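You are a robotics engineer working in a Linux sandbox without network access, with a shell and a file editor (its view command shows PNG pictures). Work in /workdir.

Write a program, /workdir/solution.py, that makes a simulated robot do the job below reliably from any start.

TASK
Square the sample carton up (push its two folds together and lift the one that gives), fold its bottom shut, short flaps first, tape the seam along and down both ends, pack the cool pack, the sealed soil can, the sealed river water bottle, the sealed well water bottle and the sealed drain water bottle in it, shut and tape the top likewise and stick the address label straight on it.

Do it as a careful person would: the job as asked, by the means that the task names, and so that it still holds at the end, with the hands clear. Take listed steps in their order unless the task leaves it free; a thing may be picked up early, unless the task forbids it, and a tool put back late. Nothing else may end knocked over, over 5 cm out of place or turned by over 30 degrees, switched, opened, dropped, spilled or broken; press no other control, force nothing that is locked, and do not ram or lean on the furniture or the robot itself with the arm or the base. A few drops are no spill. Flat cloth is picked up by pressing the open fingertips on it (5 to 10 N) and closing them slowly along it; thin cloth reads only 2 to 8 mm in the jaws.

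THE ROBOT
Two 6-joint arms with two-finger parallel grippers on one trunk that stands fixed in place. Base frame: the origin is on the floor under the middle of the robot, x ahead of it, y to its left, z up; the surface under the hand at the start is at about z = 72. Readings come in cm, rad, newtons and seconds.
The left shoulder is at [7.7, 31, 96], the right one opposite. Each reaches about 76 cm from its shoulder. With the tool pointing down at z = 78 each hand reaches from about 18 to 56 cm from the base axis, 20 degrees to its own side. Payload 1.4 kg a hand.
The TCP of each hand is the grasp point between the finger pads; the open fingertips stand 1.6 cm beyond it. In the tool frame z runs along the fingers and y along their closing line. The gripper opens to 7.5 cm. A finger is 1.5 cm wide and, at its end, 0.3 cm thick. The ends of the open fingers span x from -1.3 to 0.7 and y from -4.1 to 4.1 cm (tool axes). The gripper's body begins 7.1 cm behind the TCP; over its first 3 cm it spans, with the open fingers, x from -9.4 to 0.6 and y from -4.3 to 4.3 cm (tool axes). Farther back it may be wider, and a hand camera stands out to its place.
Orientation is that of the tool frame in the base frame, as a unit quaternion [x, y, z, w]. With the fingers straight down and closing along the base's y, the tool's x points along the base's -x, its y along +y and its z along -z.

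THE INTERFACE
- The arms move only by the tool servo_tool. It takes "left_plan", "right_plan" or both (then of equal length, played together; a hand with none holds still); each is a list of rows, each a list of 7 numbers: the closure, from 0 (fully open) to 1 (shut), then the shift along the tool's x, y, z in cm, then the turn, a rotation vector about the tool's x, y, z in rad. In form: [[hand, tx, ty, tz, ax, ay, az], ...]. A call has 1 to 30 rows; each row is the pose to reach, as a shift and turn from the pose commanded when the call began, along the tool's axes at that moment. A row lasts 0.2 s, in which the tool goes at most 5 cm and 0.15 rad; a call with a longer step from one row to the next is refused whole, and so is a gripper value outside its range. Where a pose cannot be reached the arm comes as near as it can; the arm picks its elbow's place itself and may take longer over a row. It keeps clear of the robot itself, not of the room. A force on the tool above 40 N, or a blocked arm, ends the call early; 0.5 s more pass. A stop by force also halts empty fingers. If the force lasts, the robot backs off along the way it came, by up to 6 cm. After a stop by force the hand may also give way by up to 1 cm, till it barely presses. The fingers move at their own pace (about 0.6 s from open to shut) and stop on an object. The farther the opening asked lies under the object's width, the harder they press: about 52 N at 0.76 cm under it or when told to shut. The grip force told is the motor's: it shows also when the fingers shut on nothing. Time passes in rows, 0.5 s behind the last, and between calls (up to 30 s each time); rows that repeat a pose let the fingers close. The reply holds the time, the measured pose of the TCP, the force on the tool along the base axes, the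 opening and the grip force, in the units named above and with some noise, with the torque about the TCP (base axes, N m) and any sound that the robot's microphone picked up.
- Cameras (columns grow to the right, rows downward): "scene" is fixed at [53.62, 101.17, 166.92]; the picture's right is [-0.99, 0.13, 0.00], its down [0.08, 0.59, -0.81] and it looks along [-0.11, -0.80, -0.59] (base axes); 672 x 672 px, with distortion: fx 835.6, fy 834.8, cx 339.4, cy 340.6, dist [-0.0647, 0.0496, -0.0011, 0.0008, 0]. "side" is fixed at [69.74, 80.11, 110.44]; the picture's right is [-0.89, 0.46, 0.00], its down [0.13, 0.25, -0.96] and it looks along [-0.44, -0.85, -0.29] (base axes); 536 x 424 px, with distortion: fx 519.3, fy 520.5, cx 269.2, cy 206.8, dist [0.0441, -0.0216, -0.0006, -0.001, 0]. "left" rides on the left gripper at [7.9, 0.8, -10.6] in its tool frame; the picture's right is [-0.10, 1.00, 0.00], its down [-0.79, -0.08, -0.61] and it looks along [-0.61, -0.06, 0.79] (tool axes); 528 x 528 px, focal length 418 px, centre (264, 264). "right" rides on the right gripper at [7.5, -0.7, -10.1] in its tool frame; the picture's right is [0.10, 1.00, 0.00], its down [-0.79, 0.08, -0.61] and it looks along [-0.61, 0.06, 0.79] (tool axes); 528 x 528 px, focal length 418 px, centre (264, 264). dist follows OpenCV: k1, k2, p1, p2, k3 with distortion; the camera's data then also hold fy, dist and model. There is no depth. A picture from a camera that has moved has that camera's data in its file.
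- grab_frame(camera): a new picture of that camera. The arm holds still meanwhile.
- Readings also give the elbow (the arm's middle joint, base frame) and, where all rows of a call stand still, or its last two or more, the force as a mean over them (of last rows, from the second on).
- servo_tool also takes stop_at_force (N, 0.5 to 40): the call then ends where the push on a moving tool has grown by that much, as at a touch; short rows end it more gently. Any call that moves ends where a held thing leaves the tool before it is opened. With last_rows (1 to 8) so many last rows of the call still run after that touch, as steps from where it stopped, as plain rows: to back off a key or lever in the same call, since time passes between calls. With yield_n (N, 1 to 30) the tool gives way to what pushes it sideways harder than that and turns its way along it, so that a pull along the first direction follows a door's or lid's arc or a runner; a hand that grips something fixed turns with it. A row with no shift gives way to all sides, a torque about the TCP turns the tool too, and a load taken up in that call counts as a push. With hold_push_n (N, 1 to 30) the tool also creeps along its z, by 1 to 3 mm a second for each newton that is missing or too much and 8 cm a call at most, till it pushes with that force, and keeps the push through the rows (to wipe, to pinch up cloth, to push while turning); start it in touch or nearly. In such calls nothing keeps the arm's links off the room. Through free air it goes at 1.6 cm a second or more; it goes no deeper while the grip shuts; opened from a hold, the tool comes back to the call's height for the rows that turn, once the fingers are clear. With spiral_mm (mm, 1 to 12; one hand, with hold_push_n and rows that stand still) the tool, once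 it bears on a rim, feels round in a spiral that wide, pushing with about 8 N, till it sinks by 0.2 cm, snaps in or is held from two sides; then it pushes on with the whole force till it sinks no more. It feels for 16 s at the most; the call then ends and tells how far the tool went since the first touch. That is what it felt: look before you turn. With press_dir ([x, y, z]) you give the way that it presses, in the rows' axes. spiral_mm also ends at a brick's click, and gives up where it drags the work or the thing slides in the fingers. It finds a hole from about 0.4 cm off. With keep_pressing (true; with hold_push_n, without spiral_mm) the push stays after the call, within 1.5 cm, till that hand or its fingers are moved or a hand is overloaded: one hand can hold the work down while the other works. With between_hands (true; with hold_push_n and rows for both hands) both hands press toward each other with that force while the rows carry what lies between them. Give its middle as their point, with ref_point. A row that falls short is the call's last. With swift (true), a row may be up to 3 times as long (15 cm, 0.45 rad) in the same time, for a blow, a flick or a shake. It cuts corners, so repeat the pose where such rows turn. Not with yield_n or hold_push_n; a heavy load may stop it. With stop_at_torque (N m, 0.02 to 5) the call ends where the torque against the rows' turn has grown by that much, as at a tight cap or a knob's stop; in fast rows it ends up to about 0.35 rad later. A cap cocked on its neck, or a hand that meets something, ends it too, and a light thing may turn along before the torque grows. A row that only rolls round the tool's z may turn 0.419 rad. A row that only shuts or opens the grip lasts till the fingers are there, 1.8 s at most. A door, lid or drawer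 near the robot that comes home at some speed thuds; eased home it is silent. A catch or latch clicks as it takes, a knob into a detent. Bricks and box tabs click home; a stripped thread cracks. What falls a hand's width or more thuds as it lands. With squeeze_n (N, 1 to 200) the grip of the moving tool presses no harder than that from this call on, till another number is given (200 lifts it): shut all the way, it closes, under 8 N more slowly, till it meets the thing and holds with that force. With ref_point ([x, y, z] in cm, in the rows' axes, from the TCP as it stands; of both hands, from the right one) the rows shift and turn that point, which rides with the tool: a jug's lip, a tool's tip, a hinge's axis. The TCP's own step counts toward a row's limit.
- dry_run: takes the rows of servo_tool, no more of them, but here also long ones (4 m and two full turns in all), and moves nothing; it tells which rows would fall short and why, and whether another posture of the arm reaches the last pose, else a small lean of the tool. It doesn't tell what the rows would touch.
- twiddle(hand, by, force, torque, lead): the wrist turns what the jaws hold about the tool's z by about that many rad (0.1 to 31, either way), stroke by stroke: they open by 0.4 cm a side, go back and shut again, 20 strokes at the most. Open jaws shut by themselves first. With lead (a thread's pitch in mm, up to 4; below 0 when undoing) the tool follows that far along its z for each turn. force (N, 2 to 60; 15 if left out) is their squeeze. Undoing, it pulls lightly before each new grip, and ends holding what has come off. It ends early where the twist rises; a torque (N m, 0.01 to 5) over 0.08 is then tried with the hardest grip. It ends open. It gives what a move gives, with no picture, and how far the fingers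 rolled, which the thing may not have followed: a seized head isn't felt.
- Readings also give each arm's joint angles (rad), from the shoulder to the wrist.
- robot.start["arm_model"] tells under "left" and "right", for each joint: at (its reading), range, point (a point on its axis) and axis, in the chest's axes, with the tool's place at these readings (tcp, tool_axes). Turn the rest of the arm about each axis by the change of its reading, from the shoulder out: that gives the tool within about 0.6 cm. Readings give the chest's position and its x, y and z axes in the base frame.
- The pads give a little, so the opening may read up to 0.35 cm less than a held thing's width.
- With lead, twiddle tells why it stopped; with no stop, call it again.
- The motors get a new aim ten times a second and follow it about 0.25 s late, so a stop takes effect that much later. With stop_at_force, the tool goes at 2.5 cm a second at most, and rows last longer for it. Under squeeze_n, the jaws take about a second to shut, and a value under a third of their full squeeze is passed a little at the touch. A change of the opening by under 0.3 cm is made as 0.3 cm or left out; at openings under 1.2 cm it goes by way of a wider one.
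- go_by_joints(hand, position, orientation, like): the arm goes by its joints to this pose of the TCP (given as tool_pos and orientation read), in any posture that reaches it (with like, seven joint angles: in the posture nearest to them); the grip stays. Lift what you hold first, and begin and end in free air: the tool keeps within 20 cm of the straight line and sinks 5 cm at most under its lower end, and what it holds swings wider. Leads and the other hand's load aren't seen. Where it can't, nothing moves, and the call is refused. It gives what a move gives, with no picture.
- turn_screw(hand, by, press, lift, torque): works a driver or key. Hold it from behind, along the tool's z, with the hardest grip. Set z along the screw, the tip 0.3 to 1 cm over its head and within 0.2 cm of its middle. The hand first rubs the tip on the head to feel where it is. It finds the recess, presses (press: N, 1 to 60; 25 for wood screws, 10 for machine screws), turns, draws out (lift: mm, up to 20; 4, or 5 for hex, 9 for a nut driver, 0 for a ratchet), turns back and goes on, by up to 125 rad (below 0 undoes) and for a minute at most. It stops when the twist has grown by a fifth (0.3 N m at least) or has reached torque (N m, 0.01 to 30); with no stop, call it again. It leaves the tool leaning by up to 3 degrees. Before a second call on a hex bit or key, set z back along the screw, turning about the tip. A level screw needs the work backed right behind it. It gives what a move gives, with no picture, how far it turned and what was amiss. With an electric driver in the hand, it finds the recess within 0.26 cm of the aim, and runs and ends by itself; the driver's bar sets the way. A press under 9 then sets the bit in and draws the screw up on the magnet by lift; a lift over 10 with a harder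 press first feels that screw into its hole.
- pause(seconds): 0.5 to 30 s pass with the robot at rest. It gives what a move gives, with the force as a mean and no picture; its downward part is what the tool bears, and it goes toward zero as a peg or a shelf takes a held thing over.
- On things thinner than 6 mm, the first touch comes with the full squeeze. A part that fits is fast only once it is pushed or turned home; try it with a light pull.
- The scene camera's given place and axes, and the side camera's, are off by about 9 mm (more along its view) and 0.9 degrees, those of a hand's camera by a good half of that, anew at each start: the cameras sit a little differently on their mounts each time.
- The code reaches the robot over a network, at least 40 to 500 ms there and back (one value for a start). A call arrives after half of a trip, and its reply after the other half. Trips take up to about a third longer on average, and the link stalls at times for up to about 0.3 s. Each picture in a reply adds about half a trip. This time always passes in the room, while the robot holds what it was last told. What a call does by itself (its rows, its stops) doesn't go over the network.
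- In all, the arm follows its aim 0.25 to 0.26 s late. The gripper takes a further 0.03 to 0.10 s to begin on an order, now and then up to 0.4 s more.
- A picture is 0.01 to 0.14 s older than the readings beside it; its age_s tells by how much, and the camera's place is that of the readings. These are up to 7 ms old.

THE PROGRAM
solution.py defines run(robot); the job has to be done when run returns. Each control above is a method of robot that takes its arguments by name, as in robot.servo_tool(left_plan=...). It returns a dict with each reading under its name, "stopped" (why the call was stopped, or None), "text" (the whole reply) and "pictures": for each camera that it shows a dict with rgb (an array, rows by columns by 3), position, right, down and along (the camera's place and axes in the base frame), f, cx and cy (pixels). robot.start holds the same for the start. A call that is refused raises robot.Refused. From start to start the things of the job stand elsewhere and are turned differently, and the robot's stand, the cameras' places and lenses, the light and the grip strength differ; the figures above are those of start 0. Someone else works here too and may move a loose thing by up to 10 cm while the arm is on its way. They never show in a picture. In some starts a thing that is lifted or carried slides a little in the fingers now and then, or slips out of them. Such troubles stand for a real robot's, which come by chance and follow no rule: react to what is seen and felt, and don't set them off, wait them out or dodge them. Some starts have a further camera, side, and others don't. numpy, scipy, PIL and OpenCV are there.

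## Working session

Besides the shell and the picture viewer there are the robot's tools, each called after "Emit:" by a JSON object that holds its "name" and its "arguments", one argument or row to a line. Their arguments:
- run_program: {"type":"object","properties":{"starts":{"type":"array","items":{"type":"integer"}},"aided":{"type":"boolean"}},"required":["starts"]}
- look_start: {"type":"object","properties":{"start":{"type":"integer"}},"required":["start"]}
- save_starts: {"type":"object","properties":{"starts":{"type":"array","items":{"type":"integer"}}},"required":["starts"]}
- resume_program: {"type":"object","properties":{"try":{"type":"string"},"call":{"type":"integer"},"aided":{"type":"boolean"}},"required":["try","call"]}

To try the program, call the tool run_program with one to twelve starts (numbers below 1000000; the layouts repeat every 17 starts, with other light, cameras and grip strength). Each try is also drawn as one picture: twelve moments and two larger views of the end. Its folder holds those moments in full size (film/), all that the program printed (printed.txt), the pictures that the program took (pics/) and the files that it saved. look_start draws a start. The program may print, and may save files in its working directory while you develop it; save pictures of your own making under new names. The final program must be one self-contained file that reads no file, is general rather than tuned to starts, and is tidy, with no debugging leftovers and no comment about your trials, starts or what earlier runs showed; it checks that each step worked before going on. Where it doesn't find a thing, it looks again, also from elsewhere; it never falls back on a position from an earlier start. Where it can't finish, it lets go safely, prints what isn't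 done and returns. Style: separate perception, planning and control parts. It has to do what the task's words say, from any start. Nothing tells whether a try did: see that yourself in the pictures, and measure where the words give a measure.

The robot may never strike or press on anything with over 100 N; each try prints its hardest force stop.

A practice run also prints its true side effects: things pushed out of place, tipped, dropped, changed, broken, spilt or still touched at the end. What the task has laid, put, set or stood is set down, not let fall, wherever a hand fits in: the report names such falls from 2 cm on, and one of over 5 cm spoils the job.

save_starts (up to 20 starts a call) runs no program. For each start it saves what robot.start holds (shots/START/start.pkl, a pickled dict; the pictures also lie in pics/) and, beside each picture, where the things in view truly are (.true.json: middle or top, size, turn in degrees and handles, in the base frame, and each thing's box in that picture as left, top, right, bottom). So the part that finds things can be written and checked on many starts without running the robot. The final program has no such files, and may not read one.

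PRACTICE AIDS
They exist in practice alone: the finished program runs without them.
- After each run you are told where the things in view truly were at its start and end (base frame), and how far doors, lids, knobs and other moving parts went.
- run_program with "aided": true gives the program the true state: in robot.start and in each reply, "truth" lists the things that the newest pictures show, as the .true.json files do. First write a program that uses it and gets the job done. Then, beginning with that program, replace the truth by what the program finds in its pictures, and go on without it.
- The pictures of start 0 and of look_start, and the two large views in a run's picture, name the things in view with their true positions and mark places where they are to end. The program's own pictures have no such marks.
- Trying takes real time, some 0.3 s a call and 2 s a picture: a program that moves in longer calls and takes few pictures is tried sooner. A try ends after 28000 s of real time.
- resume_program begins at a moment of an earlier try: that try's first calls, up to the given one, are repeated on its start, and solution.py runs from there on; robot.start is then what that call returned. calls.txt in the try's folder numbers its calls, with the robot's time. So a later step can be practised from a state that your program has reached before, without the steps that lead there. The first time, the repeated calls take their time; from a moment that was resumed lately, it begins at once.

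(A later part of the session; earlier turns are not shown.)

View /workdir/runs/002_start9/film.png

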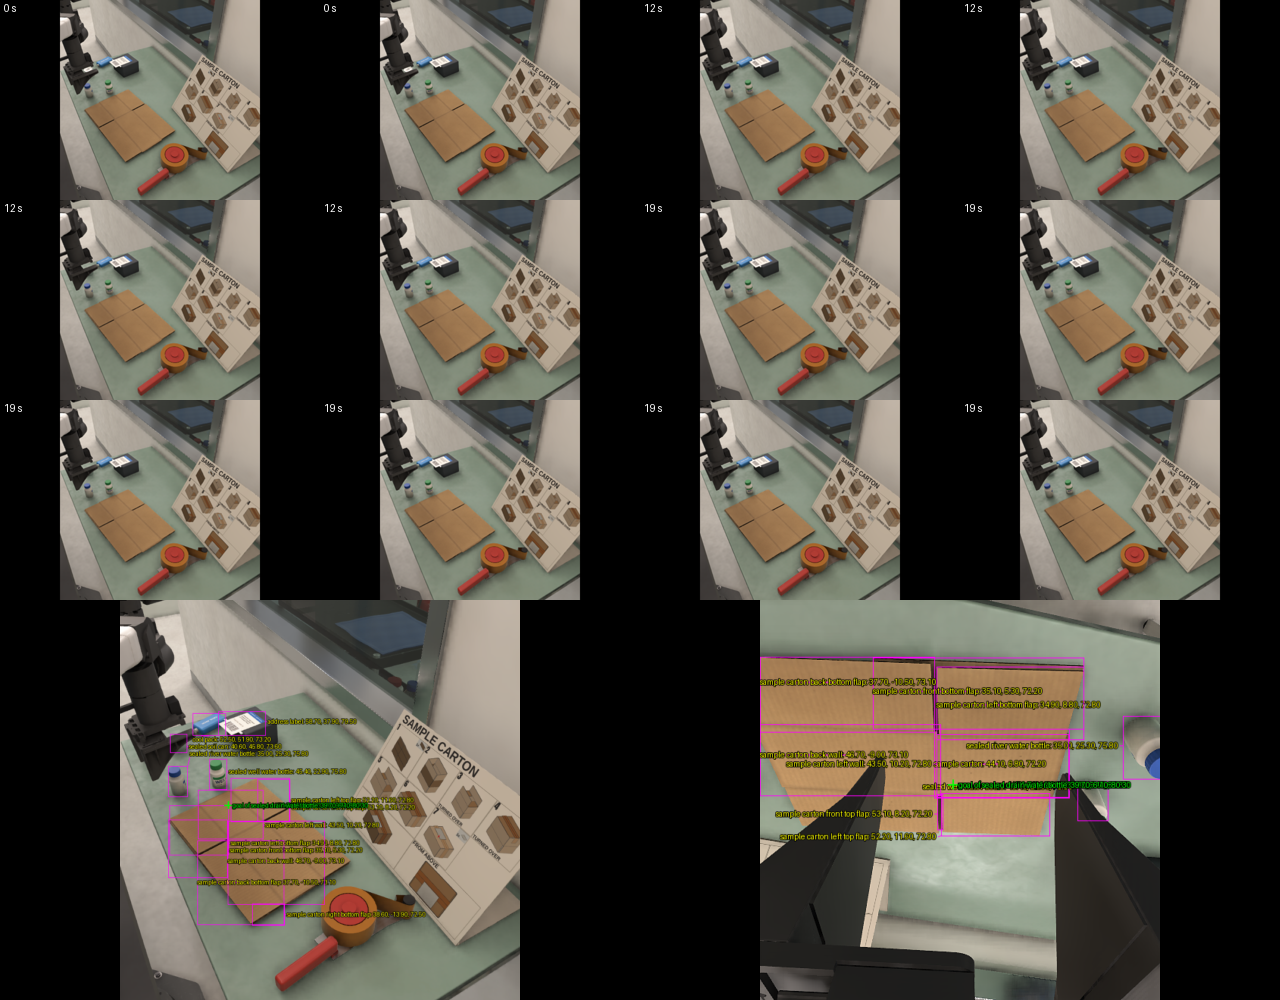

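```bash
cd /workdir; python3 - <<'E'
import pickle, numpy as np, json
for i in range(17):
    s=pickle.load(open(f'shots/{i}/start.pkl','rb'))
    print(i,list(s['pictures']),s['chest position'],s['left_tool_pos'],s['right_tool_pos'],np.round(s['pictures']['scene']['position']),np.round(s['pictures']['side']['position']) if 'side' in s['pictures'] else None, round(s['pictures']['left']['f']),round(s['pictures']['right']['f']))
for i in [0,1,2]:
    s=pickle.load(open(f'shots/{i}/start.pkl','rb'))
    from scipy.spatial.transform import Rotation as R
    for h in ['left','right']:
        Rm=R.from_quat(s[h+'_orientation']).as_matrix(); p=np.array(s[h+'_tool_pos']); c=s['pictures'][h]
        print(h,np.round(Rm.T@(c['position']-p),2),np.round(Rm.T@c['right'],3),np.round(Rm.T@c['along'],3))
E
python3 -c "import mujoco" ; python3 -c "import numba"; python3 -c "import matplotlib"; which gcc cc
```

```text
0 ['scene', 'right', 'left', 'side'] [0.01, 0.01, 96.0] [27.12, 45.04, 99.29] [36.73, -22.31, 96.42] [ 54. 101. 167.] [ 70.  80. 110.] 418 418
1 ['scene', 'right', 'left', 'side'] [0.01, 0.0, 96.0] [27.69, 44.4, 100.38] [30.52, -13.24, 101.53] [ 82.  37. 156.] [ 50.  88. 108.] 418 418
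2 ['scene', 'right', 'left', 'side'] [0.01, -0.03, 96.03] [28.45, 43.16, 96.3] [34.43, -19.11, 96.42] [ 86.  36. 166.] [  6.  18. 226.] 418 418
3 ['scene', 'right', 'left', 'side'] [-0.01, -0.0, 95.98] [27.2, 45.13, 101.34] [35.05, -18.16, 96.41] [ 55.  63. 153.] [120.  78. 125.] 418 418
4 ['scene', 'right', 'left', 'side'] [0.01, -0.02, 95.99] [30.99, 12.32, 96.54] [26.2, -46.13, 99.52] [  2.   0. 148.] [ 73.  70. 115.] 418 418
5 ['scene', 'right', 'left', 'side'] [-0.01, 0.0, 96.0] [27.6, 44.36, 96.33] [27.86, -18.33, 100.5] [  3.  -1. 148.] [ 99.  49. 117.] 418 418
6 ['scene', 'right', 'left', 'side'] [-0.01, 0.0, 96.0] [26.52, 46.3, 101.63] [30.57, -12.52, 100.4] [ 41.  87. 143.] [-14. -89. 114.] 418 418
7 ['scene', 'right', 'left', 'side'] [0.01, 0.02, 96.0] [15.83, 54.68, 96.53] [31.56, -34.79, 96.15] [  7. -40. 164.] [-15.  84. 124.] 418 418
8 ['scene', 'right', 'left', 'side'] [-0.01, -0.01, 96.0] [28.33, 43.15, 98.17] [29.1, -16.18, 102.05] [122.  50. 169.] [ 73.  77. 123.] 418 418
9 ['scene', 'right', 'left', 'side'] [0.02, -0.01, 96.01] [31.91, 40.25, 101.36] [26.9, 4.95, 96.47] [ 21. -72. 151.] [ -16. -148.  153.] 418 418
10 ['scene', 'right', 'left', 'side'] [-0.02, 0.01, 96.01] [30.27, 25.64, 101.4] [26.91, -5.06, 96.5] [106.  11. 156.] [ 27.  23. 186.] 418 418
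11 ['scene', 'right', 'left', 'side'] [-0.0, 0.0, 96.01] [28.19, 43.49, 96.39] [34.88, -24.49, 96.45] [ 48.  77. 190.] [ 56.  81. 113.] 418 418
12 ['scene', 'right', 'left', 'side'] [-0.0, 0.01, 96.03] [24.06, 48.98, 96.43] [26.64, -6.5, 96.51] [104.  10. 157.] [ 62.  95. 116.] 418 418
13 ['scene', 'right', 'left', 'side'] [-0.0, 0.01, 95.99] [30.8, 12.7, 96.48] [31.01, -11.8, 96.48] [ 96.  37. 137.] [  3.  -7. 179.] 418 418
14 ['scene', 'right', 'left', 'side'] [0.01, -0.01, 95.99] [25.11, 47.79, 96.26] [30.97, -12.24, 100.11] [ 73.  78. 145.] [153.  44. 143.] 418 418
15 ['scene', 'right', 'left', 'side'] [-0.0, -0.01, 96.02] [26.26, 45.78, 98.3] [29.67, -15.0, 102.04] [ 20. -84. 150.] [ -13. -128.  117.] 418 418
16 ['scene', 'right', 'left', 'side'] [-0.01, 0.0, 96.0] [29.63, 40.88, 96.18] [31.58, -23.67, 102.5] [ 48.  92. 172.] [ 65.  76. 114.] 418 418
left [  7.9    0.75 -10.63] [-0.099  0.995 -0.   ] [-0.608 -0.06   0.792]
right [  7.46  -0.78 -10.05] [ 0.098  0.995 -0.   ] [-0.61   0.06   0.791]
left [  7.96   0.81 -10.62] [-0.098  0.995  0.001] [-0.611 -0.061  0.789]
right [  7.99  -0.74 -10.63] [0.097 0.995 0.   ] [-0.611  0.059  0.789]
left [  7.99   0.73 -10.61] [-0.097  0.995 -0.002] [-0.609 -0.057  0.791]
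right [  7.95  -0.83 -10.59] [ 0.098  0.995 -0.003] [-0.608  0.062  0.791]Traceback (most recent call last):
  File "<string>", line 1, in <module>
    import numba
ModuleNotFoundError: No module named 'numba'
Traceback (most recent call last):
  File "<string>", line 1, in <module>
    import matplotlib
ModuleNotFoundError: No module named 'matplotlib'
which: no gcc in (/usr/local/sbin:/usr/local/bin:/usr/sbin:/usr/bin:/sbin:/bin)
which: no cc in (/usr/local/sbin:/usr/local/bin:/usr/sbin:/usr/bin:/sbin:/bin)
```

```bash
cd /workdir; python3 -c "import mujoco; print(mujoco.__version__)"; python3 -m pip list 2>/dev/null | head -50; python3 - <<'E'
import importlib.metadata as m
print(sorted((d.metadata['Name'],d.version) for d in m.distributions()))
E
```

```text
3.10.0
[('PyOpenGL', '3.1.10'), ('absl-py', '2.2.2'), ('etils', '1.12.0'), ('fsspec', '2024.12.0'), ('glfw', '2.10.0'), ('importlib_resources', '6.4.4'), ('mujoco', '3.10.0'), ('numpy', '2.3.5'), ('opencv-python-headless', '4.12.0.88'), ('pillow', '12.3.0'), ('scipy', '1.16.1'), ('typing_extensions', '4.15.0'), ('zipp', '3.21.0')]
```

```bash
mkdir -p /workdir/dev; cd /workdir; cat > dev/base.py <<'E'
import numpy as np, cv2, math, pickle, json
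from scipy.spatial.transform import Rotation as Rot
def unit(v):
    v=np.asarray(v,float); return v/np.linalg.norm(v,axis=-1,keepdims=True)
class Cam:
    def __init__(s,p):
        s.rgb=p.get('rgb'); s.pos=np.array(p['position'],float)
        R=np.array([p['right'],p['down'],p['along']],float).T
        u,_,vt=np.linalg.svd(R); s.R=u@vt
        s.K=np.array([[p['f'],0,p['cx']],[0,p.get('fy',p['f']),p['cy']],[0,0,1.]])
        s.dist=np.array(p.get('dist',np.zeros(5)),float)
    def proj(s,P):
        P=np.asarray(P,float); q=(P-s.pos)@s.R
        x=q[...,0]/q[...,2]; y=q[...,1]/q[...,2]; k1,k2,p1,p2,k3=s.dist
        r2=x*x+y*y; g=1+r2*(k1+r2*(k2+r2*k3))
        xd=x*g+2*p1*x*y+p2*(r2+2*x*x); yd=y*g+p1*(r2+2*y*y)+2*p2*x*y
        return np.stack([s.K[0,0]*xd+s.K[0,2],s.K[1,1]*yd+s.K[1,2]],-1)
    def ray(s,uv):
        uv=np.asarray(uv,float); n=cv2.undistortPoints(uv.reshape(-1,1,2),s.K,s.dist).reshape(-1,2)
        return (np.c_[n,np.ones(len(n))]@s.R.T).reshape(uv.shape[:-1]+(3,))
    def at_z(s,uv,z):
        d=s.ray(uv); return s.pos+d*((z-s.pos[2])/d[...,2:3])
def load(path):
    p=json.load(open(path+'.json')); p['rgb']=cv2.imread(path+'.png')[...,::-1]; return Cam(p)
def truth(i):
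    t={}
    for c in ['scene','side','left','right']:
        try:
            for x in json.load(open(f'/workdir/shots/{i}/pics/000_{c}.true.json'))['things']: t[x['name']]=x
        except FileNotFoundError: pass
    return t
def ortho(cam,z,x0,x1,y0,y1,res):
    xs=np.arange(x1,x0,-res); ys=np.arange(y1,y0,-res)
    X,Y=np.meshgrid(xs,ys,indexing='ij'); P=np.stack([X,Y,X*0+z],-1)
    uv=cam.proj(P).astype(np.float32); uv[((P-cam.pos)@cam.R[:,2])<5]=-1
    return cv2.remap(np.ascontiguousarray(cam.rgb[...,::-1]),uv[...,0],uv[...,1],cv2.INTER_LINEAR)
E
python3 - <<'E'
import sys; sys.path.insert(0,'dev')
from base import *
ims=[]
for i in range(17):
    c=load(f'shots/{i}/pics/000_scene')
    o=ortho(c,72,-40,110,-110,70,0.5)
    def px(x,y): return (int((70-y)/0.5),int((110-x)/0.5))
    cv2.rectangle(o,px(14,40),px(-10,-40),(0,255,255),1)
    for y in (30,-30): cv2.circle(o,px(6,y),3,(0,0,255),-1); cv2.circle(o,px(6,y),100,(0,0,255),1)
    cv2.putText(o,str(i),(5,25),0,.8,(0,0,255),2)
    ims.append(o)
ims+= [ims[0]*0]*3
cv2.imwrite('tmp/z.png',np.vstack([np.hstack(ims[k*5:k*5+5]) for k in range(4)]))
# beam corners
for i,pts in [(4,[(82,564),(603,598),(556,441),(130,421)]),(10,[(164,232),(514,249),(500,190),(183,183)])]:
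    c=load(f'shots/{i}/pics/000_scene')
    for z in (88,89,90): print(i,z,np.round(c.at_z(np.array(pts),z)[:,:2],1).tolist())
E
```

```text
4 88 [[-7.7, 41.1], [-7.7, -40.1], [14.9, -40.8], [14.7, 42.6]]
4 89 [[-7.6, 40.4], [-7.5, -39.4], [14.7, -40.1], [14.5, 41.9]]
4 90 [[-7.4, 39.7], [-7.3, -38.8], [14.5, -39.4], [14.3, 41.2]]
10 88 [[20.1, -39.6], [18.9, 43.2], [-5.7, 43.3], [-1.4, -41.7]]
10 89 [[21.4, -38.8], [20.2, 42.7], [-4.1, 42.8], [0.2, -41.0]]
10 90 [[22.6, -38.1], [21.5, 42.2], [-2.4, 42.3], [1.8, -40.2]]
```

View /workdir/tmp/z.png

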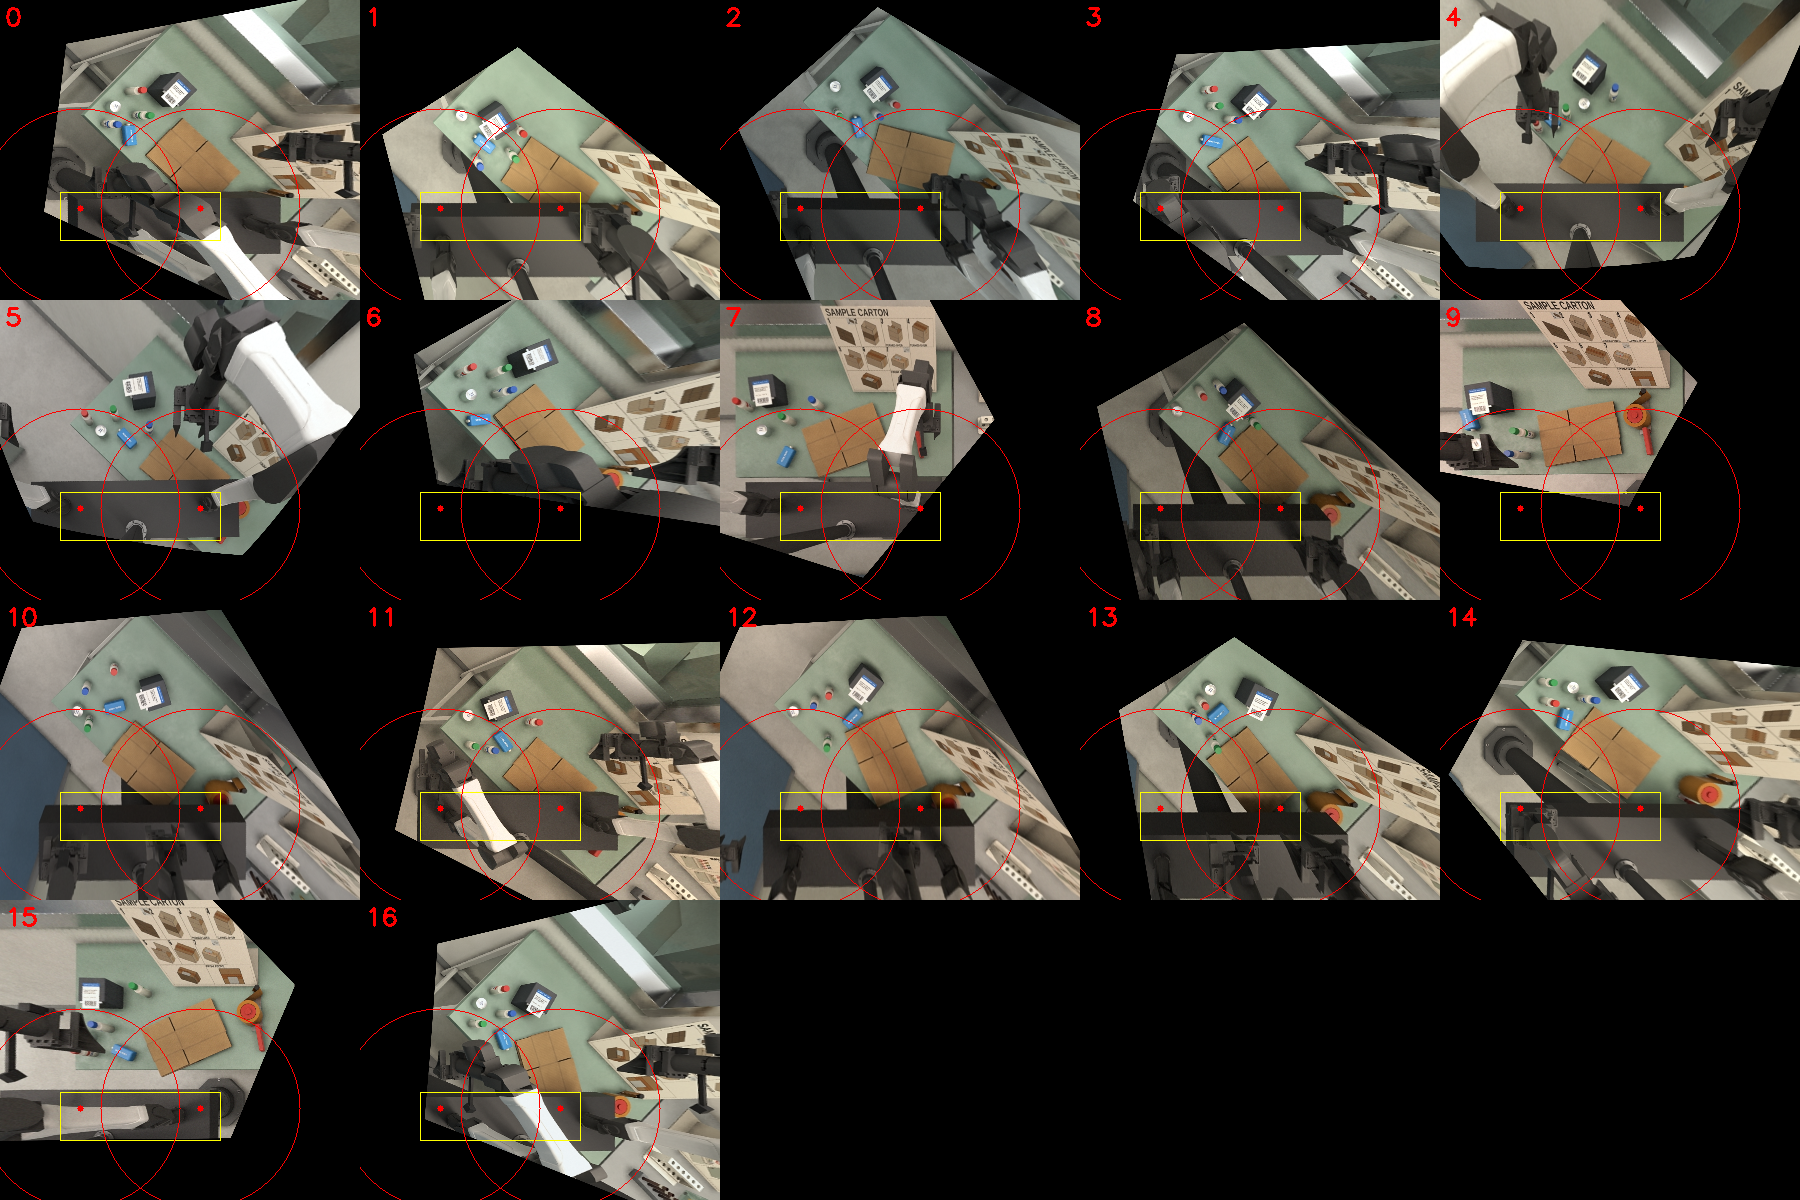

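```bash
cd /workdir; python3 - <<'E'
import sys; sys.path.insert(0,'dev')
from base import *
np.set_printoptions(precision=2,suppress=True)
# canonical zero configuration
for h in ['left','right']:
    acc=[]
    for i in range(17):
        m=pickle.load(open(f'shots/{i}/start.pkl','rb'))['arm_model'][h]
        P=np.array(m['point']);A=np.array(m['axis']);tcp=np.array(m['tcp']);T=np.array(m['tool_axes']).T
        tgt=[0,0,0,math.pi/2,0,math.pi/2,0]
        for j in range(6,-1,-1):
            if j==2: continue
            r=Rot.from_rotvec(unit(A[j])*(tgt[j]-m['at'][j])).as_matrix()
            P[j+1:]=(P[j+1:]-P[j])@r.T+P[j]; A[j+1:]=A[j+1:]@r.T; tcp=r@(tcp-P[j])+P[j]; T=r@T
        acc.append(np.vstack([P,A,tcp,T.T]))
    acc=np.array(acc); print(h); print(np.c_[acc.mean(0),acc.std(0)])
E
```

```text
left
[[ 6.   30.   -4.09  0.    0.    0.  ]
 [ 8.   30.   -0.    0.    0.    0.  ]
 [ 8.   30.   -0.    0.    0.    0.  ]
 [ 8.   30.   26.4   0.    0.    0.  ]
 [32.5  30.   32.4   0.    0.    0.  ]
 [39.9  30.   36.35  0.01  0.    0.01]
 [43.43 30.   32.4   0.    0.    0.01]
 [ 0.    0.   -1.    0.    0.    0.  ]
 [-0.    1.    0.    0.    0.    0.  ]
 [ 0.    0.    0.    0.    0.    0.  ]
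 [-0.    1.   -0.    0.    0.    0.  ]
 [-0.    1.    0.    0.    0.    0.  ]
 [-0.    0.    1.    0.    0.    0.  ]
 [-1.   -0.   -0.    0.    0.    0.  ]
 [56.53 30.   28.    0.01  0.    0.  ]
 [ 0.   -0.   -1.    0.    0.    0.  ]
 [-0.    1.   -0.    0.    0.    0.  ]
 [ 1.    0.    0.    0.    0.    0.  ]]
right
[[  6.   -30.    -4.09   0.     0.     0.  ]
 [  8.   -30.    -0.     0.     0.     0.  ]
 [  8.   -30.    -0.     0.     0.     0.  ]
 [  8.   -30.    26.4    0.     0.     0.  ]
 [ 32.5  -30.    32.4    0.     0.     0.  ]
 [ 39.9  -30.    36.35   0.     0.     0.01]
 [ 43.43 -30.    32.4    0.     0.     0.01]
 [  0.     0.     1.     0.     0.     0.  ]
 [  0.     1.     0.     0.     0.     0.  ]
 [  0.     0.     0.     0.     0.     0.  ]
 [  0.     1.    -0.     0.     0.     0.  ]
 [  0.     1.     0.     0.     0.     0.  ]
 [  0.     0.    -1.     0.     0.     0.  ]
 [  1.     0.     0.     0.     0.     0.  ]
 [ 56.53 -30.    28.     0.     0.     0.01]
 [  0.    -0.    -1.     0.     0.     0.  ]
 [ -0.     1.    -0.     0.     0.     0.  ]
 [  1.     0.     0.     0.     0.     0.  ]]
```

```bash
cd /workdir; cat > dev/kin.py <<'E'
from base import *
BASE={'left':np.array([6.,30.,96.]),'right':np.array([6.,-30.,96.])}
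SGN={'left':-1,'right':1}
R0=np.array([[0,0,1.],[0,1,0],[-1,0,0]])
L1=26.4; L2=math.hypot(24.5,6); BEND=math.atan2(6,24.5); L3=7.4; TCP=np.array([4.4,0,16.63])
LO=np.array([-2.583,-1.536,0.035,-1.536,0.035,-2.059]); HI=np.array([3.019,2.059,3.054,1.536,3.107,2.059])
def rx(a): c,s=math.cos(a),math.sin(a); return np.array([[1,0,0],[0,c,-s],[0,s,c]])
def ry(a): c,s=math.cos(a),math.sin(a); return np.array([[c,0,s],[0,1,0],[-s,0,c]])
def rz(a): c,s=math.cos(a),math.sin(a); return np.array([[c,-s,0],[s,c,0],[0,0,1]])
def rv(v): return Rot.from_rotvec(v).as_matrix()
def fk(h,q):
    g=SGN[h]; A=rz(g*q[0]); S=BASE[h]+2*A[:,0]
    E=S+A@ry(q[1])@[0,0,L1]; P=E+A@ry(q[1]+q[2]-math.pi/2)@[24.5,0,6]
    B=A@ry(q[1]+q[2]-math.pi/2+q[3]); W=P+L3*B[:,0]
    R=B@rz(-g*(q[4]-math.pi/2))@rx(g*q[5])@R0
    return W+R@TCP,R,(S,E,P,W)
def ik(h,p,R):
    """vectorised; returns q (...,6), margin (...), points"""
    p=np.asarray(p,float); R=np.asarray(R,float); g=SGN[h]
    W=p-R@TCP; d=W-BASE[h]; yaw=np.arctan2(d[...,1],d[...,0])
    f=np.stack([np.cos(yaw),np.sin(yaw),0*yaw],-1); n=np.stack([-np.sin(yaw),np.cos(yaw),0*yaw],-1)
    z=np.broadcast_to(R[...,2],W.shape); x=np.broadcast_to(R[...,0],W.shape); y=np.broadcast_to(R[...,1],W.shape)
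    side=np.arcsin(np.clip((z*n).sum(-1),-1,1)); a=np.arctan2(-z[...,2],(z*f).sum(-1))
    a=np.where(a<-math.pi/2,a+2*math.pi,a)
    r=np.hypot(d[...,0],d[...,1])-2-L3*np.cos(a); hh=d[...,2]+L3*np.sin(a)
    D=np.hypot(r,hh); c=(D*D-L1*L1-L2*L2)/(2*L1*L2)
    e=np.arccos(np.clip(c,-1,1)); q2=np.arctan2(r,hh)-np.arctan2(L2*np.sin(e),L1+L2*np.cos(e)); q3=e+BEND
    q4=a-(q2+q3-math.pi/2)
    up=f*np.sin(a)[...,None]+np.array([0,0,1.])*np.cos(a)[...,None]
    roll=np.arctan2((y*up).sum(-1),-(x*up).sum(-1))
    q=np.stack([g*yaw,q2,q3,q4,math.pi/2-g*side,g*roll],-1)
    m=np.minimum(np.minimum(q-LO,HI-q).min(-1),(L1+L2-D)/10)
    S=BASE[h]+2*f; E=S+L1*(f*np.sin(q2)[...,None]+np.array([0,0,1.])*np.cos(q2)[...,None])
    P=W-L3*(f*np.cos(a)[...,None]-np.array([0,0,1.])*np.sin(a)[...,None])
    return q,m,(S,E,P,W)
def frame(z,x=None,y=None):
    z=unit(z)
    if y is not None: y=np.asarray(y,float); y=unit(y-z*(y@z)); x=np.cross(y,z)
    else: x=np.asarray(x,float); x=unit(x-z*(x@z)); y=np.cross(z,x)
    return np.array([x,y,z]).T
DOWN=np.array([[-1,0,0],[0,1,0],[0,0,-1.]])
if __name__=='__main__':
    for i in range(0,17,4):
        s=pickle.load(open(f'/workdir/shots/{i}/start.pkl','rb'))
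        for h in BASE:
            q=np.delete(s[h+'_joint angles'],2); p,R,_=fk(h,q)
            Rm=Rot.from_quat(s[h+'_orientation']).as_matrix()
            print(np.round(p-s[h+'_tool_pos'],2),np.round(Rot.from_matrix(R.T@Rm).as_rotvec(),3),np.round(ik(h,p,R)[0]-q,4))
    rng=np.random.default_rng(0)
    for k in range(6):
        h=['left','right'][k%2]; q=np.array([0,.6,1.5,0,1.57,0])+rng.uniform(-.9,.9,6); p,R,_=fk(h,q); print(np.round(ik(h,p,R)[0]-q,4))
E
cat > dev/ctl.py <<'E'
from kin import *
import os, glob, time
np.set_printoptions(precision=2,suppress=True,linewidth=200)
HANDS=('left','right')
class Bot:
    def __init__(s,robot):
        s.robot=robot; s.r=robot.start; s.n=0; s.truth={}; s.mem={}; s.log=[]
        s.cmd={h:s.pose(h) for h in HANDS}; s.grip={h:0. for h in HANDS}
        s.pics={c:Cam(p) for c,p in s.r.get('pictures',{}).items()}
        s._truth(s.r)
        if s.r.get('t',0)>0.01 or 't' not in s.r: s.restore()
    def restore(s):
        tr,call=open('/workdir/dev/resume.txt').read().split()
        st=pickle.load(open(glob.glob(f'/workdir/runs/{tr}*/state/{call}.pkl')[0],'rb'))
        s.cmd,s.grip,s.mem,s.r,s.truth=st; s.n=int(call); print('resumed',tr,call,'t',s.r['t'],s.robot.start.get('t'))
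    def _truth(s,r):
        for x in r.get('truth',[]): s.truth[x['name'].replace('sample ','').replace('sealed ','')]=x
    def save(s):
        os.makedirs('state',exist_ok=True)
        pickle.dump((s.cmd,s.grip,s.mem,{k:v for k,v in s.r.items() if k!='pictures'},s.truth),open(f'state/{s.n}.pkl','wb'))
    def call(s,name,**k):
        s.save(); s.n+=1
        r=getattr(s.robot,name)(**k); s._truth(r)
        if 'left_tool_pos' in r: s.r=r
        return r
    def pose(s,h): return np.array(s.r[h+'_tool_pos']),Rot.from_quat(s.r[h+'_orientation']).as_matrix()
    def q(s,h): return np.delete(s.r[h+'_joint angles'],2)
    def force(s,h): return np.array(s.r.get(h+'_mean force',s.r[h+'_force']))
    def gap(s,h): return s.r[h+'_finger_gap']
    def look(s,c,tag=''):
        r=s.call('grab_frame',camera=c); s.pics[c]=Cam(r['pictures'][c]); print(f'#{s.n} pic {c} {tag}'); return s.pics[c]
    def joints(s,h,p,R,like=None):
        q,m,_=ik(h,p,R)
        r=s.call('go_by_joints',hand=h,position=[float(v) for v in p],orientation=Rot.from_matrix(R).as_quat().tolist(),like=np.insert(q,2,0).tolist())
        s.cmd[h]=(np.array(p,float),R); s.report('joints',[h],r); return r
    def report(s,tag,hands,r):
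        for h in hands:
            p,R=s.pose(h); cp,cR=s.cmd[h]
            print(f"#{s.n} t{r['t']} {tag} {h[0].upper()} p{p} d{p-cp} a{np.degrees(Rot.from_matrix(R@cR.T).as_rotvec()).round(1)} F{s.force(h).round(1)} gap{s.gap(h)} {r['stopped'] or ''}")
        for l in r['text'].split('\n'):
            if not l.startswith(('t:','left_','right_','chest','left joints allow','right joints allow')): print('    !',l[:220])
    def play(s,paths,tag='',**opt):
        """paths: hand -> list of (p,R,grip); one row each"""
        n=len(next(iter(paths.values())))
        for a in range(0,n,30):
            k={}
            for h,pl in paths.items():
                cp,cR=s.cmd[h]
                k[h+'_plan']=[[float(g)]+(cR.T@(p-cp)).tolist()+Rot.from_matrix(cR.T@R).as_rotvec().tolist() for p,R,g in pl[a:a+30]]
            r=s.call('servo_tool',**k,**opt)
            bad=bool(r['stopped']) or any('out of reach' in x for x in r)
            for h,pl in paths.items():
                p,R,g=pl[a:a+30][-1]; s.cmd[h]=(np.array(p,float),R); s.grip[h]=g
            s.report(tag,list(paths),r)
            if bad:
                for h in paths: s.cmd[h]=s.pose(h)
                return False
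        return True
    def move(s,tag='',v=2.0,w=0.1,hold=0,opt=None,**goals):
        """goals: hand=[(p,R[,grip]),...] way points; both hands keep step"""
        goals={h:(g if isinstance(g,list) else [g]) for h,g in goals.items()}
        cur={h:(*s.cmd[h],s.grip[h]) for h in goals}; paths={h:[] for h in goals}
        for i in range(max(map(len,goals.values()))):
            nx={}; n=1
            for h,g in goals.items():
                t=g[min(i,len(g)-1)]; c=cur[h]
                nx[h]=(c[0] if t[0] is None else np.array(t[0],float),c[1] if t[1] is None else t[1],t[2] if len(t)>2 else c[2])
                n=max(n,math.ceil(np.linalg.norm(nx[h][0]-c[0])/v-1e-6),math.ceil(Rot.from_matrix(c[1].T@nx[h][1]).magnitude()/w-1e-6))
            for h in goals:
                a,b=cur[h],nx[h]; d=Rot.from_matrix(a[1].T@b[1]).as_rotvec()
                paths[h]+=[(a[0]+(b[0]-a[0])*j/n,a[1]@rv(d*j/n),a[2]+(b[2]-a[2])*j/n) for j in range(1,n+1)]
            cur=nx
        for h in goals: paths[h]+=[paths[h][-1]]*hold
        return s.play(paths,tag,**(opt or {}))
    def close(s,h,g,hold=2,**opt):
        return s.play({h:[(*s.cmd[h],g)]*(1+hold)},'grip',**opt)
E
cd dev; python3 kin.py; cd ..
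cat > solution.py <<'E'
import sys; sys.path.insert(0,'/workdir/dev')
import shutil
def run(robot):
    shutil.copy('/workdir/dev/exp.py','exp_copy.py')
    import ctl, exp
    b=ctl.Bot(robot)
    try: exp.main(b)
    finally: b.save()
E
cat > dev/exp.py <<'E'
from ctl import *
def main(b):
    cam=b.pics['scene']
    # show the right gripper to the scene camera
    for tag,p,R in [('side',[36,-38,112],frame([1,0.0,-0.25],y=-unit(cam.pos-[36,-38,112])))]:
        print(ik('right',p,R)[:2]); b.joints('right',p,R); b.look('scene'); b.look('right')
        b.close('right',1); b.look('scene'); b.look('right')
        R2=R@rz(math.pi/2) if ik('right',p,R@rz(math.pi/2))[1]>0 else R@rz(-math.pi/2)
        b.move(right=(p,R2),hold=2); b.look('scene'); b.close('right',0); b.look('scene')
    # close looks at the gun
    b.joints('right',[42,-30,90],DOWN); b.look('right')
    b.move(right=([52,-32,86],DOWN),hold=2); b.look('right')
    b.move(right=([56,-32,84],rz(-1.2)@DOWN),hold=2); b.look('right')
    b.move(right=([56,-32,84],rz(1.2)@DOWN),hold=2); b.look('right');b.look('scene')
E
```

```text
[-0.01  0.02 -0.03] [-0.    -0.002  0.001] [ 0. -0.  0. -0.  0.  0.]
[0.01 0.04 0.01] [ 0.001 -0.     0.002] [-0. -0.  0.  0.  0. -0.]
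[-0.03 -0.02 -0.01] [ 0.    -0.003 -0.   ] [ 0.  0.  0. -0.  0. -0.]
[ 0.04 -0.03  0.02] [-0.001 -0.     0.001] [ 0. -0.  0. -0.  0.  0.]
[-0.04  0.02 -0.01] [-0.002  0.     0.002] [ 0. -0.  0. -0.  0.  0.]
[-0.03  0.02  0.03] [0.    0.001 0.   ] [-0.  0. -0.  0.  0. -0.]
[-0.03  0.   -0.03] [-0.     0.     0.002] [ 0. -0.  0. -0.  0. -0.]
[-0.   -0.03 -0.03] [-0.001 -0.    -0.001] [ 0. -0.  0.  0.  0.  0.]
[-0.    0.02  0.01] [0.001 0.002 0.001] [ 0.  0.  0. -0.  0.  0.]
[ 0.04  0.01 -0.01] [ 0.002 -0.002 -0.002] [0. 0. 0. 0. 0. 0.]
[ 0.     -0.      0.      6.2832  0.     -0.    ]
[ 0. -0. -0.  0.  0.  0.]
[ 0. -0.  0. -0.  0. -0.]
[ 0.  0. -0.  0.  0.  0.]
[ 0. -0.  0. -0.  0.  0.]
[ 0. -0.  0. -0.  0.  0.]
```

Emit:
{"name": "run_program", "arguments": {
  "starts": [9],
  "aided": true
}}

```text
start 9: the program ran to its end; ended at 19 s after 19 calls; force stops 0; side effects: none; picture: runs/003_start9/film.png
truly, at the start (base frame, cm): sample carton middle [44.1, 6.8, 72.2], turned -81.0 degrees; cool pack middle [52.5, 51.9, 73.2], turned -161.0 degrees; sample carton inside top [39.7, 6.1, 80.3], turned -81.0 degrees; sealed soil can middle [40.6, 45.8, 73.6], turned -148.0 degrees; sealed river water bottle middle [35.0, 25.3, 75.8], turned 110.0 degrees; sealed well water bottle middle [45.4, 22.9, 75.8], turned 15.0 degrees; sealed drain water bottle middle [31.4, 45.3, 75.8], turned -11.0 degrees; address label middle [58.7, 37.9, 79.5], turned -81.0 degrees; sample carton left bottom flap middle [34.9, 8.8, 72.8], turned to 0.0 degrees (shut 90.0, open 0.0); sample carton front bottom flap middle [35.1, 5.3, 72.2], turned to 0.0 degrees (shut 90.0, open 0.0); sample carton left wall middle [43.5, 10.2, 72.8], turned to 2.0 degrees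 (shut 90.0, open 0.0); sample carton back bottom flap middle [37.7, -10.5, 73.1], turned to 0.0 degrees (shut 90.0, open 0.0); sample carton right bottom flap middle [38.6, -13.9, 72.5], turned to -0.0 degrees (shut 90.0, open 0.0); sample carton back wall middle [46.7, -9.0, 73.1], turned to 178.0 degrees (shut 90.0, open 0.0); sample carton left top flap middle [52.2, 11.6, 72.8], turned to 0.0 degrees (shut 90.0, open 0.0); sample carton right wall middle [47.2, -12.5, 72.5], turned to 2.0 degrees (shut 90.0, open 0.0)
truly, at the end (base frame, cm): sample carton middle [44.1, 6.8, 72.2], turned -81.0 degrees; cool pack middle [52.5, 51.9, 73.2], turned -161.0 degrees; sample carton inside top [39.7, 6.1, 80.3], turned -81.0 degrees; sealed soil can middle [40.6, 45.8, 73.6], turned -148.0 degrees; sealed river water bottle middle [35.0, 25.3, 75.8], turned 110.0 degrees; sealed well water bottle middle [45.4, 22.9, 75.8], turned 15.0 degrees; sealed drain water bottle middle [31.4, 45.3, 75.8], turned -11.0 degrees; address label middle [58.7, 37.9, 79.5], turned -81.0 degrees; red tape gun middle [49.2, -32.6, 74.9], turned 10.0 degrees; carton leaflet middle [77.7, -24.7, 85.3], turned -90.0 degrees; sample carton right top flap middle [55.9, -11.1, 72.5], turned to -0.0 degrees (shut 90.0, open 0.0); sample carton right wall middle [47.2, -12.5, 72.5], turned to 2.0 degrees (shut 90.0, open 0.0); sample carton back top flap middle [55.7, -7.5, 73.1], turned to 0.0 degrees (shut 90.0, open 0.0); sample carton back wall middle [46.7, -9.0, 73.1], turned to 178.0 degrees (shut 90.0, open 0.0); sample carton right bottom flap middle [38.6, -13.9, 72.5], turned to -0.0 degrees (shut 90.0, open 0.0); sample carton back bottom flap middle [37.7, -10.5, 73.1], turned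 to 0.0 degrees (shut 90.0, open 0.0)
truly, parts that move: sample carton left bottom flap turns from 90 (shut) to 0 (open) degrees: 0 at the start, 0 to 0 on the way, 0 at the end; sample carton front bottom flap turns from 90 (shut) to 0 (open) degrees: 0 at the start, 0 to 0 on the way, 0 at the end; sample carton left wall turns from 90 (shut) to 0 (open) degrees: 2 at the start, 2 to 2 on the way, 2 at the end; sample carton back bottom flap turns from 90 (shut) to 0 (open) degrees: 0 at the start, 0 to 0 on the way, 0 at the end; sample carton right bottom flap turns from 90 (shut) to 0 (open) degrees: -0 at the start, -0 to -0 on the way, -0 at the end; sample carton back wall turns from 90 (shut) to 0 (open) degrees: 178 at the start, 178 to 178 on the way, 178 at the end; sample carton left top flap turns from 90 (shut) to 0 (open) degrees: 0 at the start, 0 to 0 on the way, 0 at the end; sample carton right wall turns from 90 (shut) to 0 (open) degrees: 2 at the start, 2 to 2 on the way, 2 at the end
(array([-0.32, -0.76,  2.34,  0.25,  1.26, -0.87]), np.float64(0.7140473998176442))
#1 t1.9 joints R p[ 36.05 -37.89 112.07] d[0.05 0.11 0.07] a[ 0.3  0.3 -0.3] F[2.1 0.1 1.7] gap7.5 
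#2 pic scene 
#3 pic right 
#4 t3.8 grip R p[ 36.   -37.9  112.02] d[0.   0.1  0.02] a[ 0.2  0.1 -0.3] F[1.1 0.6 1.8] gap0.0 
#5 pic scene 
#6 pic right 
#7 t8.4  R p[ 35.99 -37.95 112.27] d[-0.01  0.05  0.27] a[-0.7  0.1  0. ] F[0.5 0.8 1.1] gap0.0 
#8 pic scene 
#9 t10.1 grip R p[ 35.99 -37.93 112.26] d[-0.01  0.07  0.26] a[-0.8  0.   0.1] F[ 0.4 -0.3  1.1] gap7.46 
#10 pic scene 
#11 t11.8 joints R p[ 41.93 -29.88  90.26] d[-0.07  0.12  0.26] a[ 0.5 -0.5 -0.3] F[-4.8 -0.2 -0.5] gap7.46 
#12 pic right 
#13 t14.1  R p[ 52.04 -31.82  86.2 ] d[0.04 0.18 0.2 ] a[ 0.5 -0.5  0. ] F[-6.3  0.5 -1. ] gap7.46 
#14 pic right 
#15 t17.8  R p[ 56.42 -31.86  82.95] d[ 0.42  0.14 -1.05] a[ 0.  -0.6  0.5] F[ 3.9  0.  -1. ] gap7.46 
#16 pic right 
#17 t18.9  R p[ 58.87 -32.35  84.62] d[ 2.87 -0.35  0.62] a[   8.9   -5.2 -129. ] F[ 0.8 -0.4 -0.7] gap7.46 
    ! right hand out of reach, approached as far as the arm can: row 2 (row 2: joint 4 at its end (1 is at the shoulder); short by 0.2 cm and 0.052 rad)
#18 pic right 
#19 pic scene
```

```bash
cd /workdir; cat > dev/mont.py <<'E'
import sys,glob,cv2,numpy as np,os
# usage: mont.py run cols size patterns...
def mont(files,cols,size,out='/workdir/tmp/z.png'):
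    ims=[]
    for f in files:
        im=cv2.imread(f) if isinstance(f,str) else f
        sc=size/max(im.shape[:2]); im=cv2.resize(im,None,fx=sc,fy=sc,interpolation=cv2.INTER_AREA if sc<1 else cv2.INTER_CUBIC)
        o=np.zeros((size,size,3),np.uint8); o[:im.shape[0],:im.shape[1]]=im[:size,:size]
        if isinstance(f,str): cv2.putText(o,os.path.basename(f)[:-4],(4,16),0,.55,(0,255,255),2)
        ims.append(o)
    while len(ims)%cols: ims.append(ims[0]*0)
    cv2.imwrite(out,np.vstack([np.hstack(ims[i:i+cols]) for i in range(0,len(ims),cols)]))
if __name__=='__main__':
    run=sorted(glob.glob(f'/workdir/runs/{sys.argv[1]}*'))[-1]; fs=[]
    for p in sys.argv[4:] or ['*']:
        fs+=[f for f in sorted(glob.glob(f'{run}/pics/{p}*.png')) if '000_' not in f or p.startswith('000')]
    print(run,len(fs)); mont(fs,int(sys.argv[2]),int(sys.argv[3]))
E
python3 dev/mont.py 003 4 450
```

```text
/workdir/runs/003_start9 11
```

View /workdir/tmp/z.png

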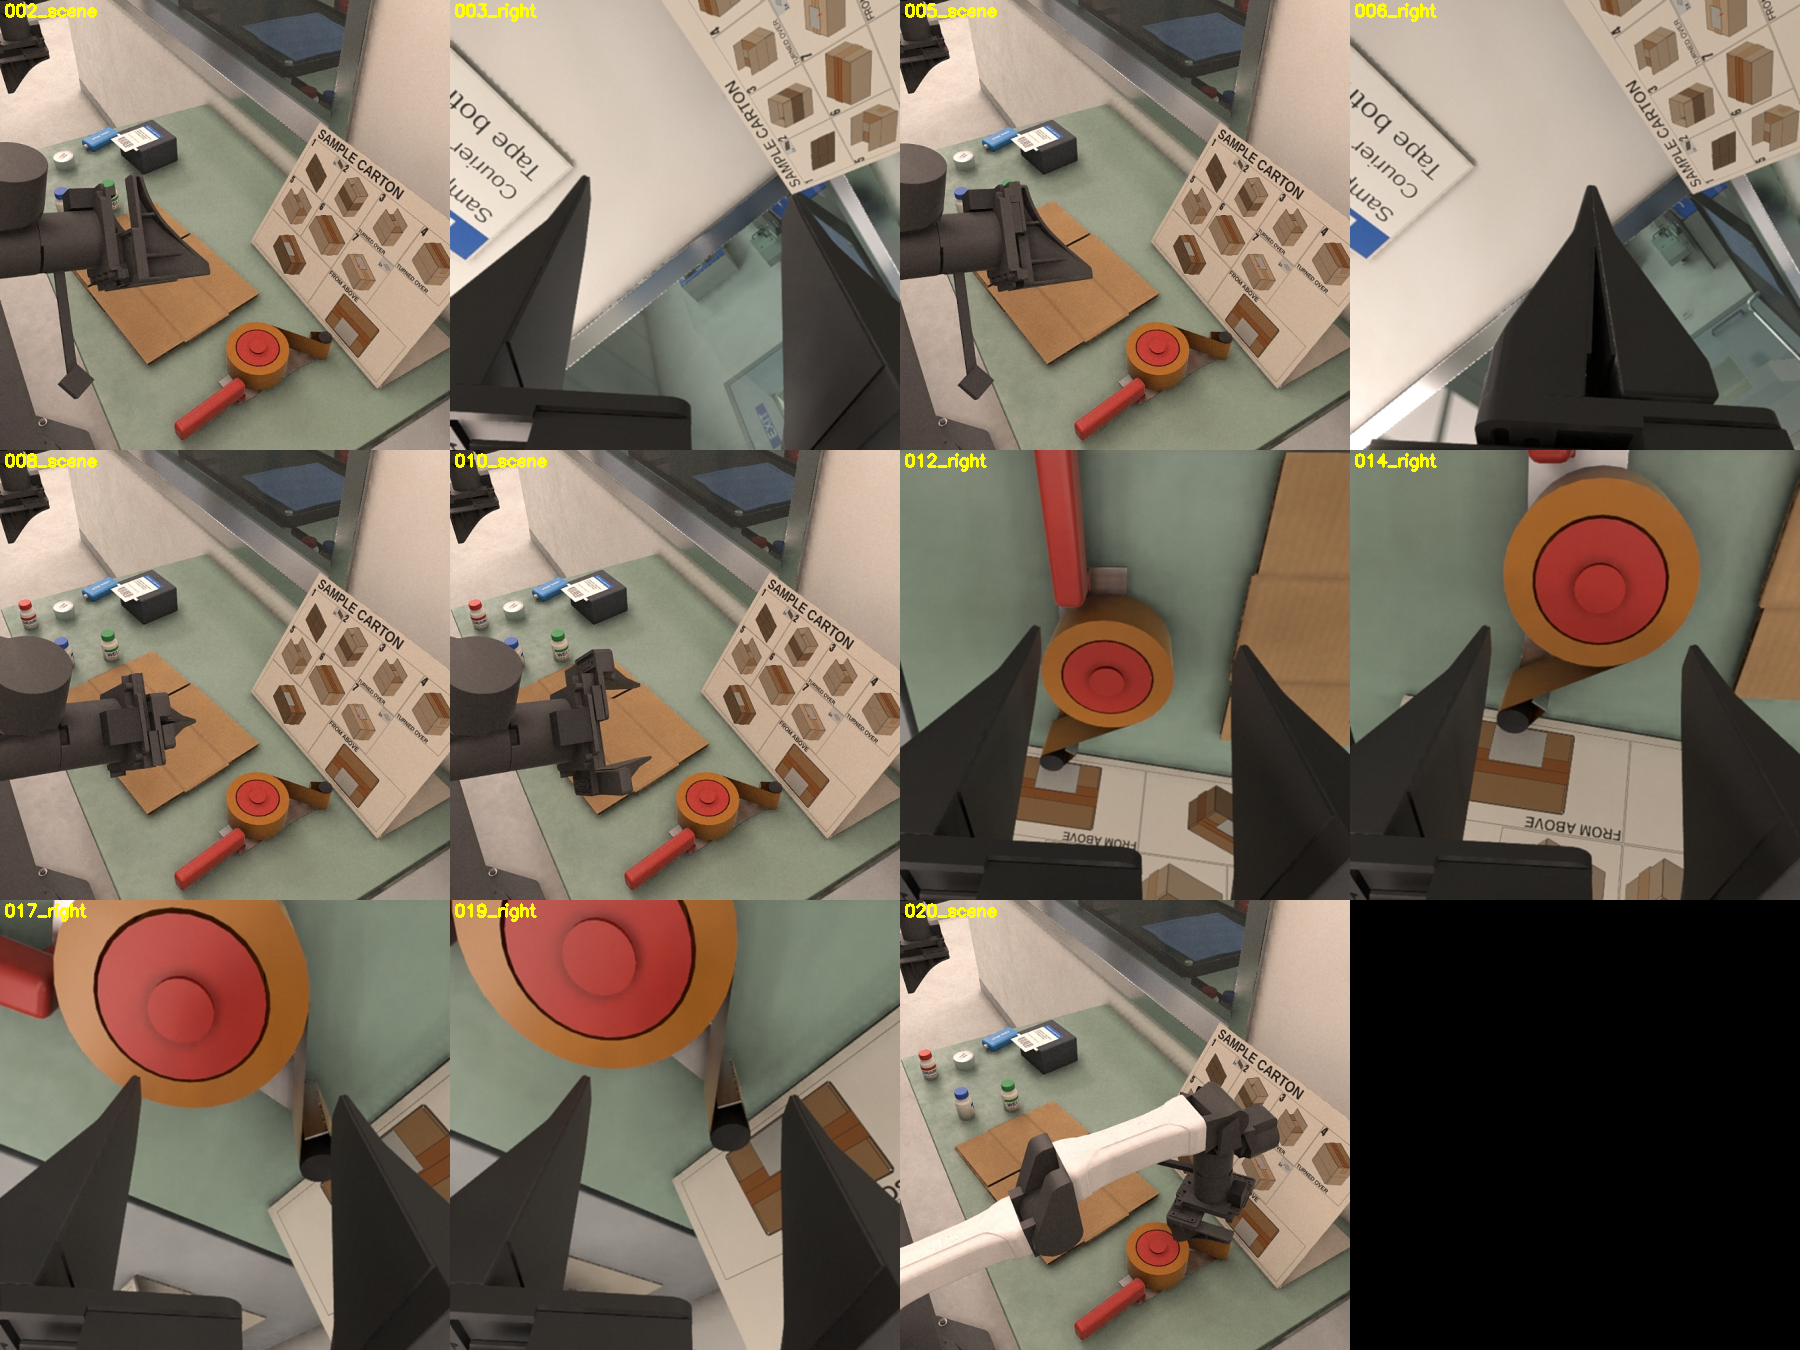

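```bash
cd /workdir; cat runs/003_start9/calls.txt | tail -8; ls runs/003_start9/pics | tail -8; python3 - <<'E'
import sys; sys.path.insert(0,'dev')
from kin import *
def plane(pic,call,a,b,off,rng=(-14,12,-26,4),res=0.033):
    c=load(f'runs/003_start9/pics/{pic}_scene'); r=pickle.load(open(f'runs/003_start9/state/{call}.pkl','rb'))[3]
    p=np.array(r['right_tool_pos']);R=Rot.from_quat(r['right_orientation']).as_matrix()
    print('cam in tool',np.round(R.T@(c.pos-p),1))
    A,B=np.meshgrid(np.arange(rng[0],rng[1],res),np.arange(rng[2],rng[3],res))
    P=p+A[...,None]*R[:,a]+B[...,None]*R[:,b]+R@off
    uv=c.proj(P).astype(np.float32); o=cv2.remap(np.ascontiguousarray(c.rgb[...,::-1]),uv[...,0],uv[...,1],cv2.INTER_CUBIC)
    o=(255*(o/255.)**0.6).astype(np.uint8)
    for k in range(rng[0],rng[1],2):
        x=int((k-rng[0])/res); cv2.line(o,(x,0),(x,9999),(0,0,255) if k==0 else (255,200,0),1); cv2.putText(o,str(k),(x+2,12),0,.4,(0,0,255))
    for k in range(rng[2],rng[3],2):
        y=int((k-rng[2])/res); cv2.line(o,(0,y),(9999,y),(0,0,255) if k==0 else (255,200,0),1); cv2.putText(o,str(k),(2,y-2),0,.4,(0,0,255))
    return o
cv2.imwrite('tmp/z.png',np.hstack([plane('005',5,0,2,[0,0,0]),plane('010',10,1,2,[0,0,0],(-10,10,-26,4)),plane('008',8,1,2,[0,0,0],(-8,8,-26,4))]))
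E
```

```text
12 11.9 s grab_frame
13 14.1 s servo_tool
14 14.2 s grab_frame
15 17.8 s servo_tool
16 17.9 s grab_frame
17 18.9 s servo_tool
18 19.0 s grab_frame
19 19.1 s grab_frame
014_right.json
014_right.png
017_right.json
017_right.png
019_right.json
019_right.png
020_scene.json
020_scene.png
cam in tool [ -0.1 -48.1 -23.4]
cam in tool [-47.9  -0.9 -23.4]
cam in tool [-47.9  -0.9 -23.3]
```

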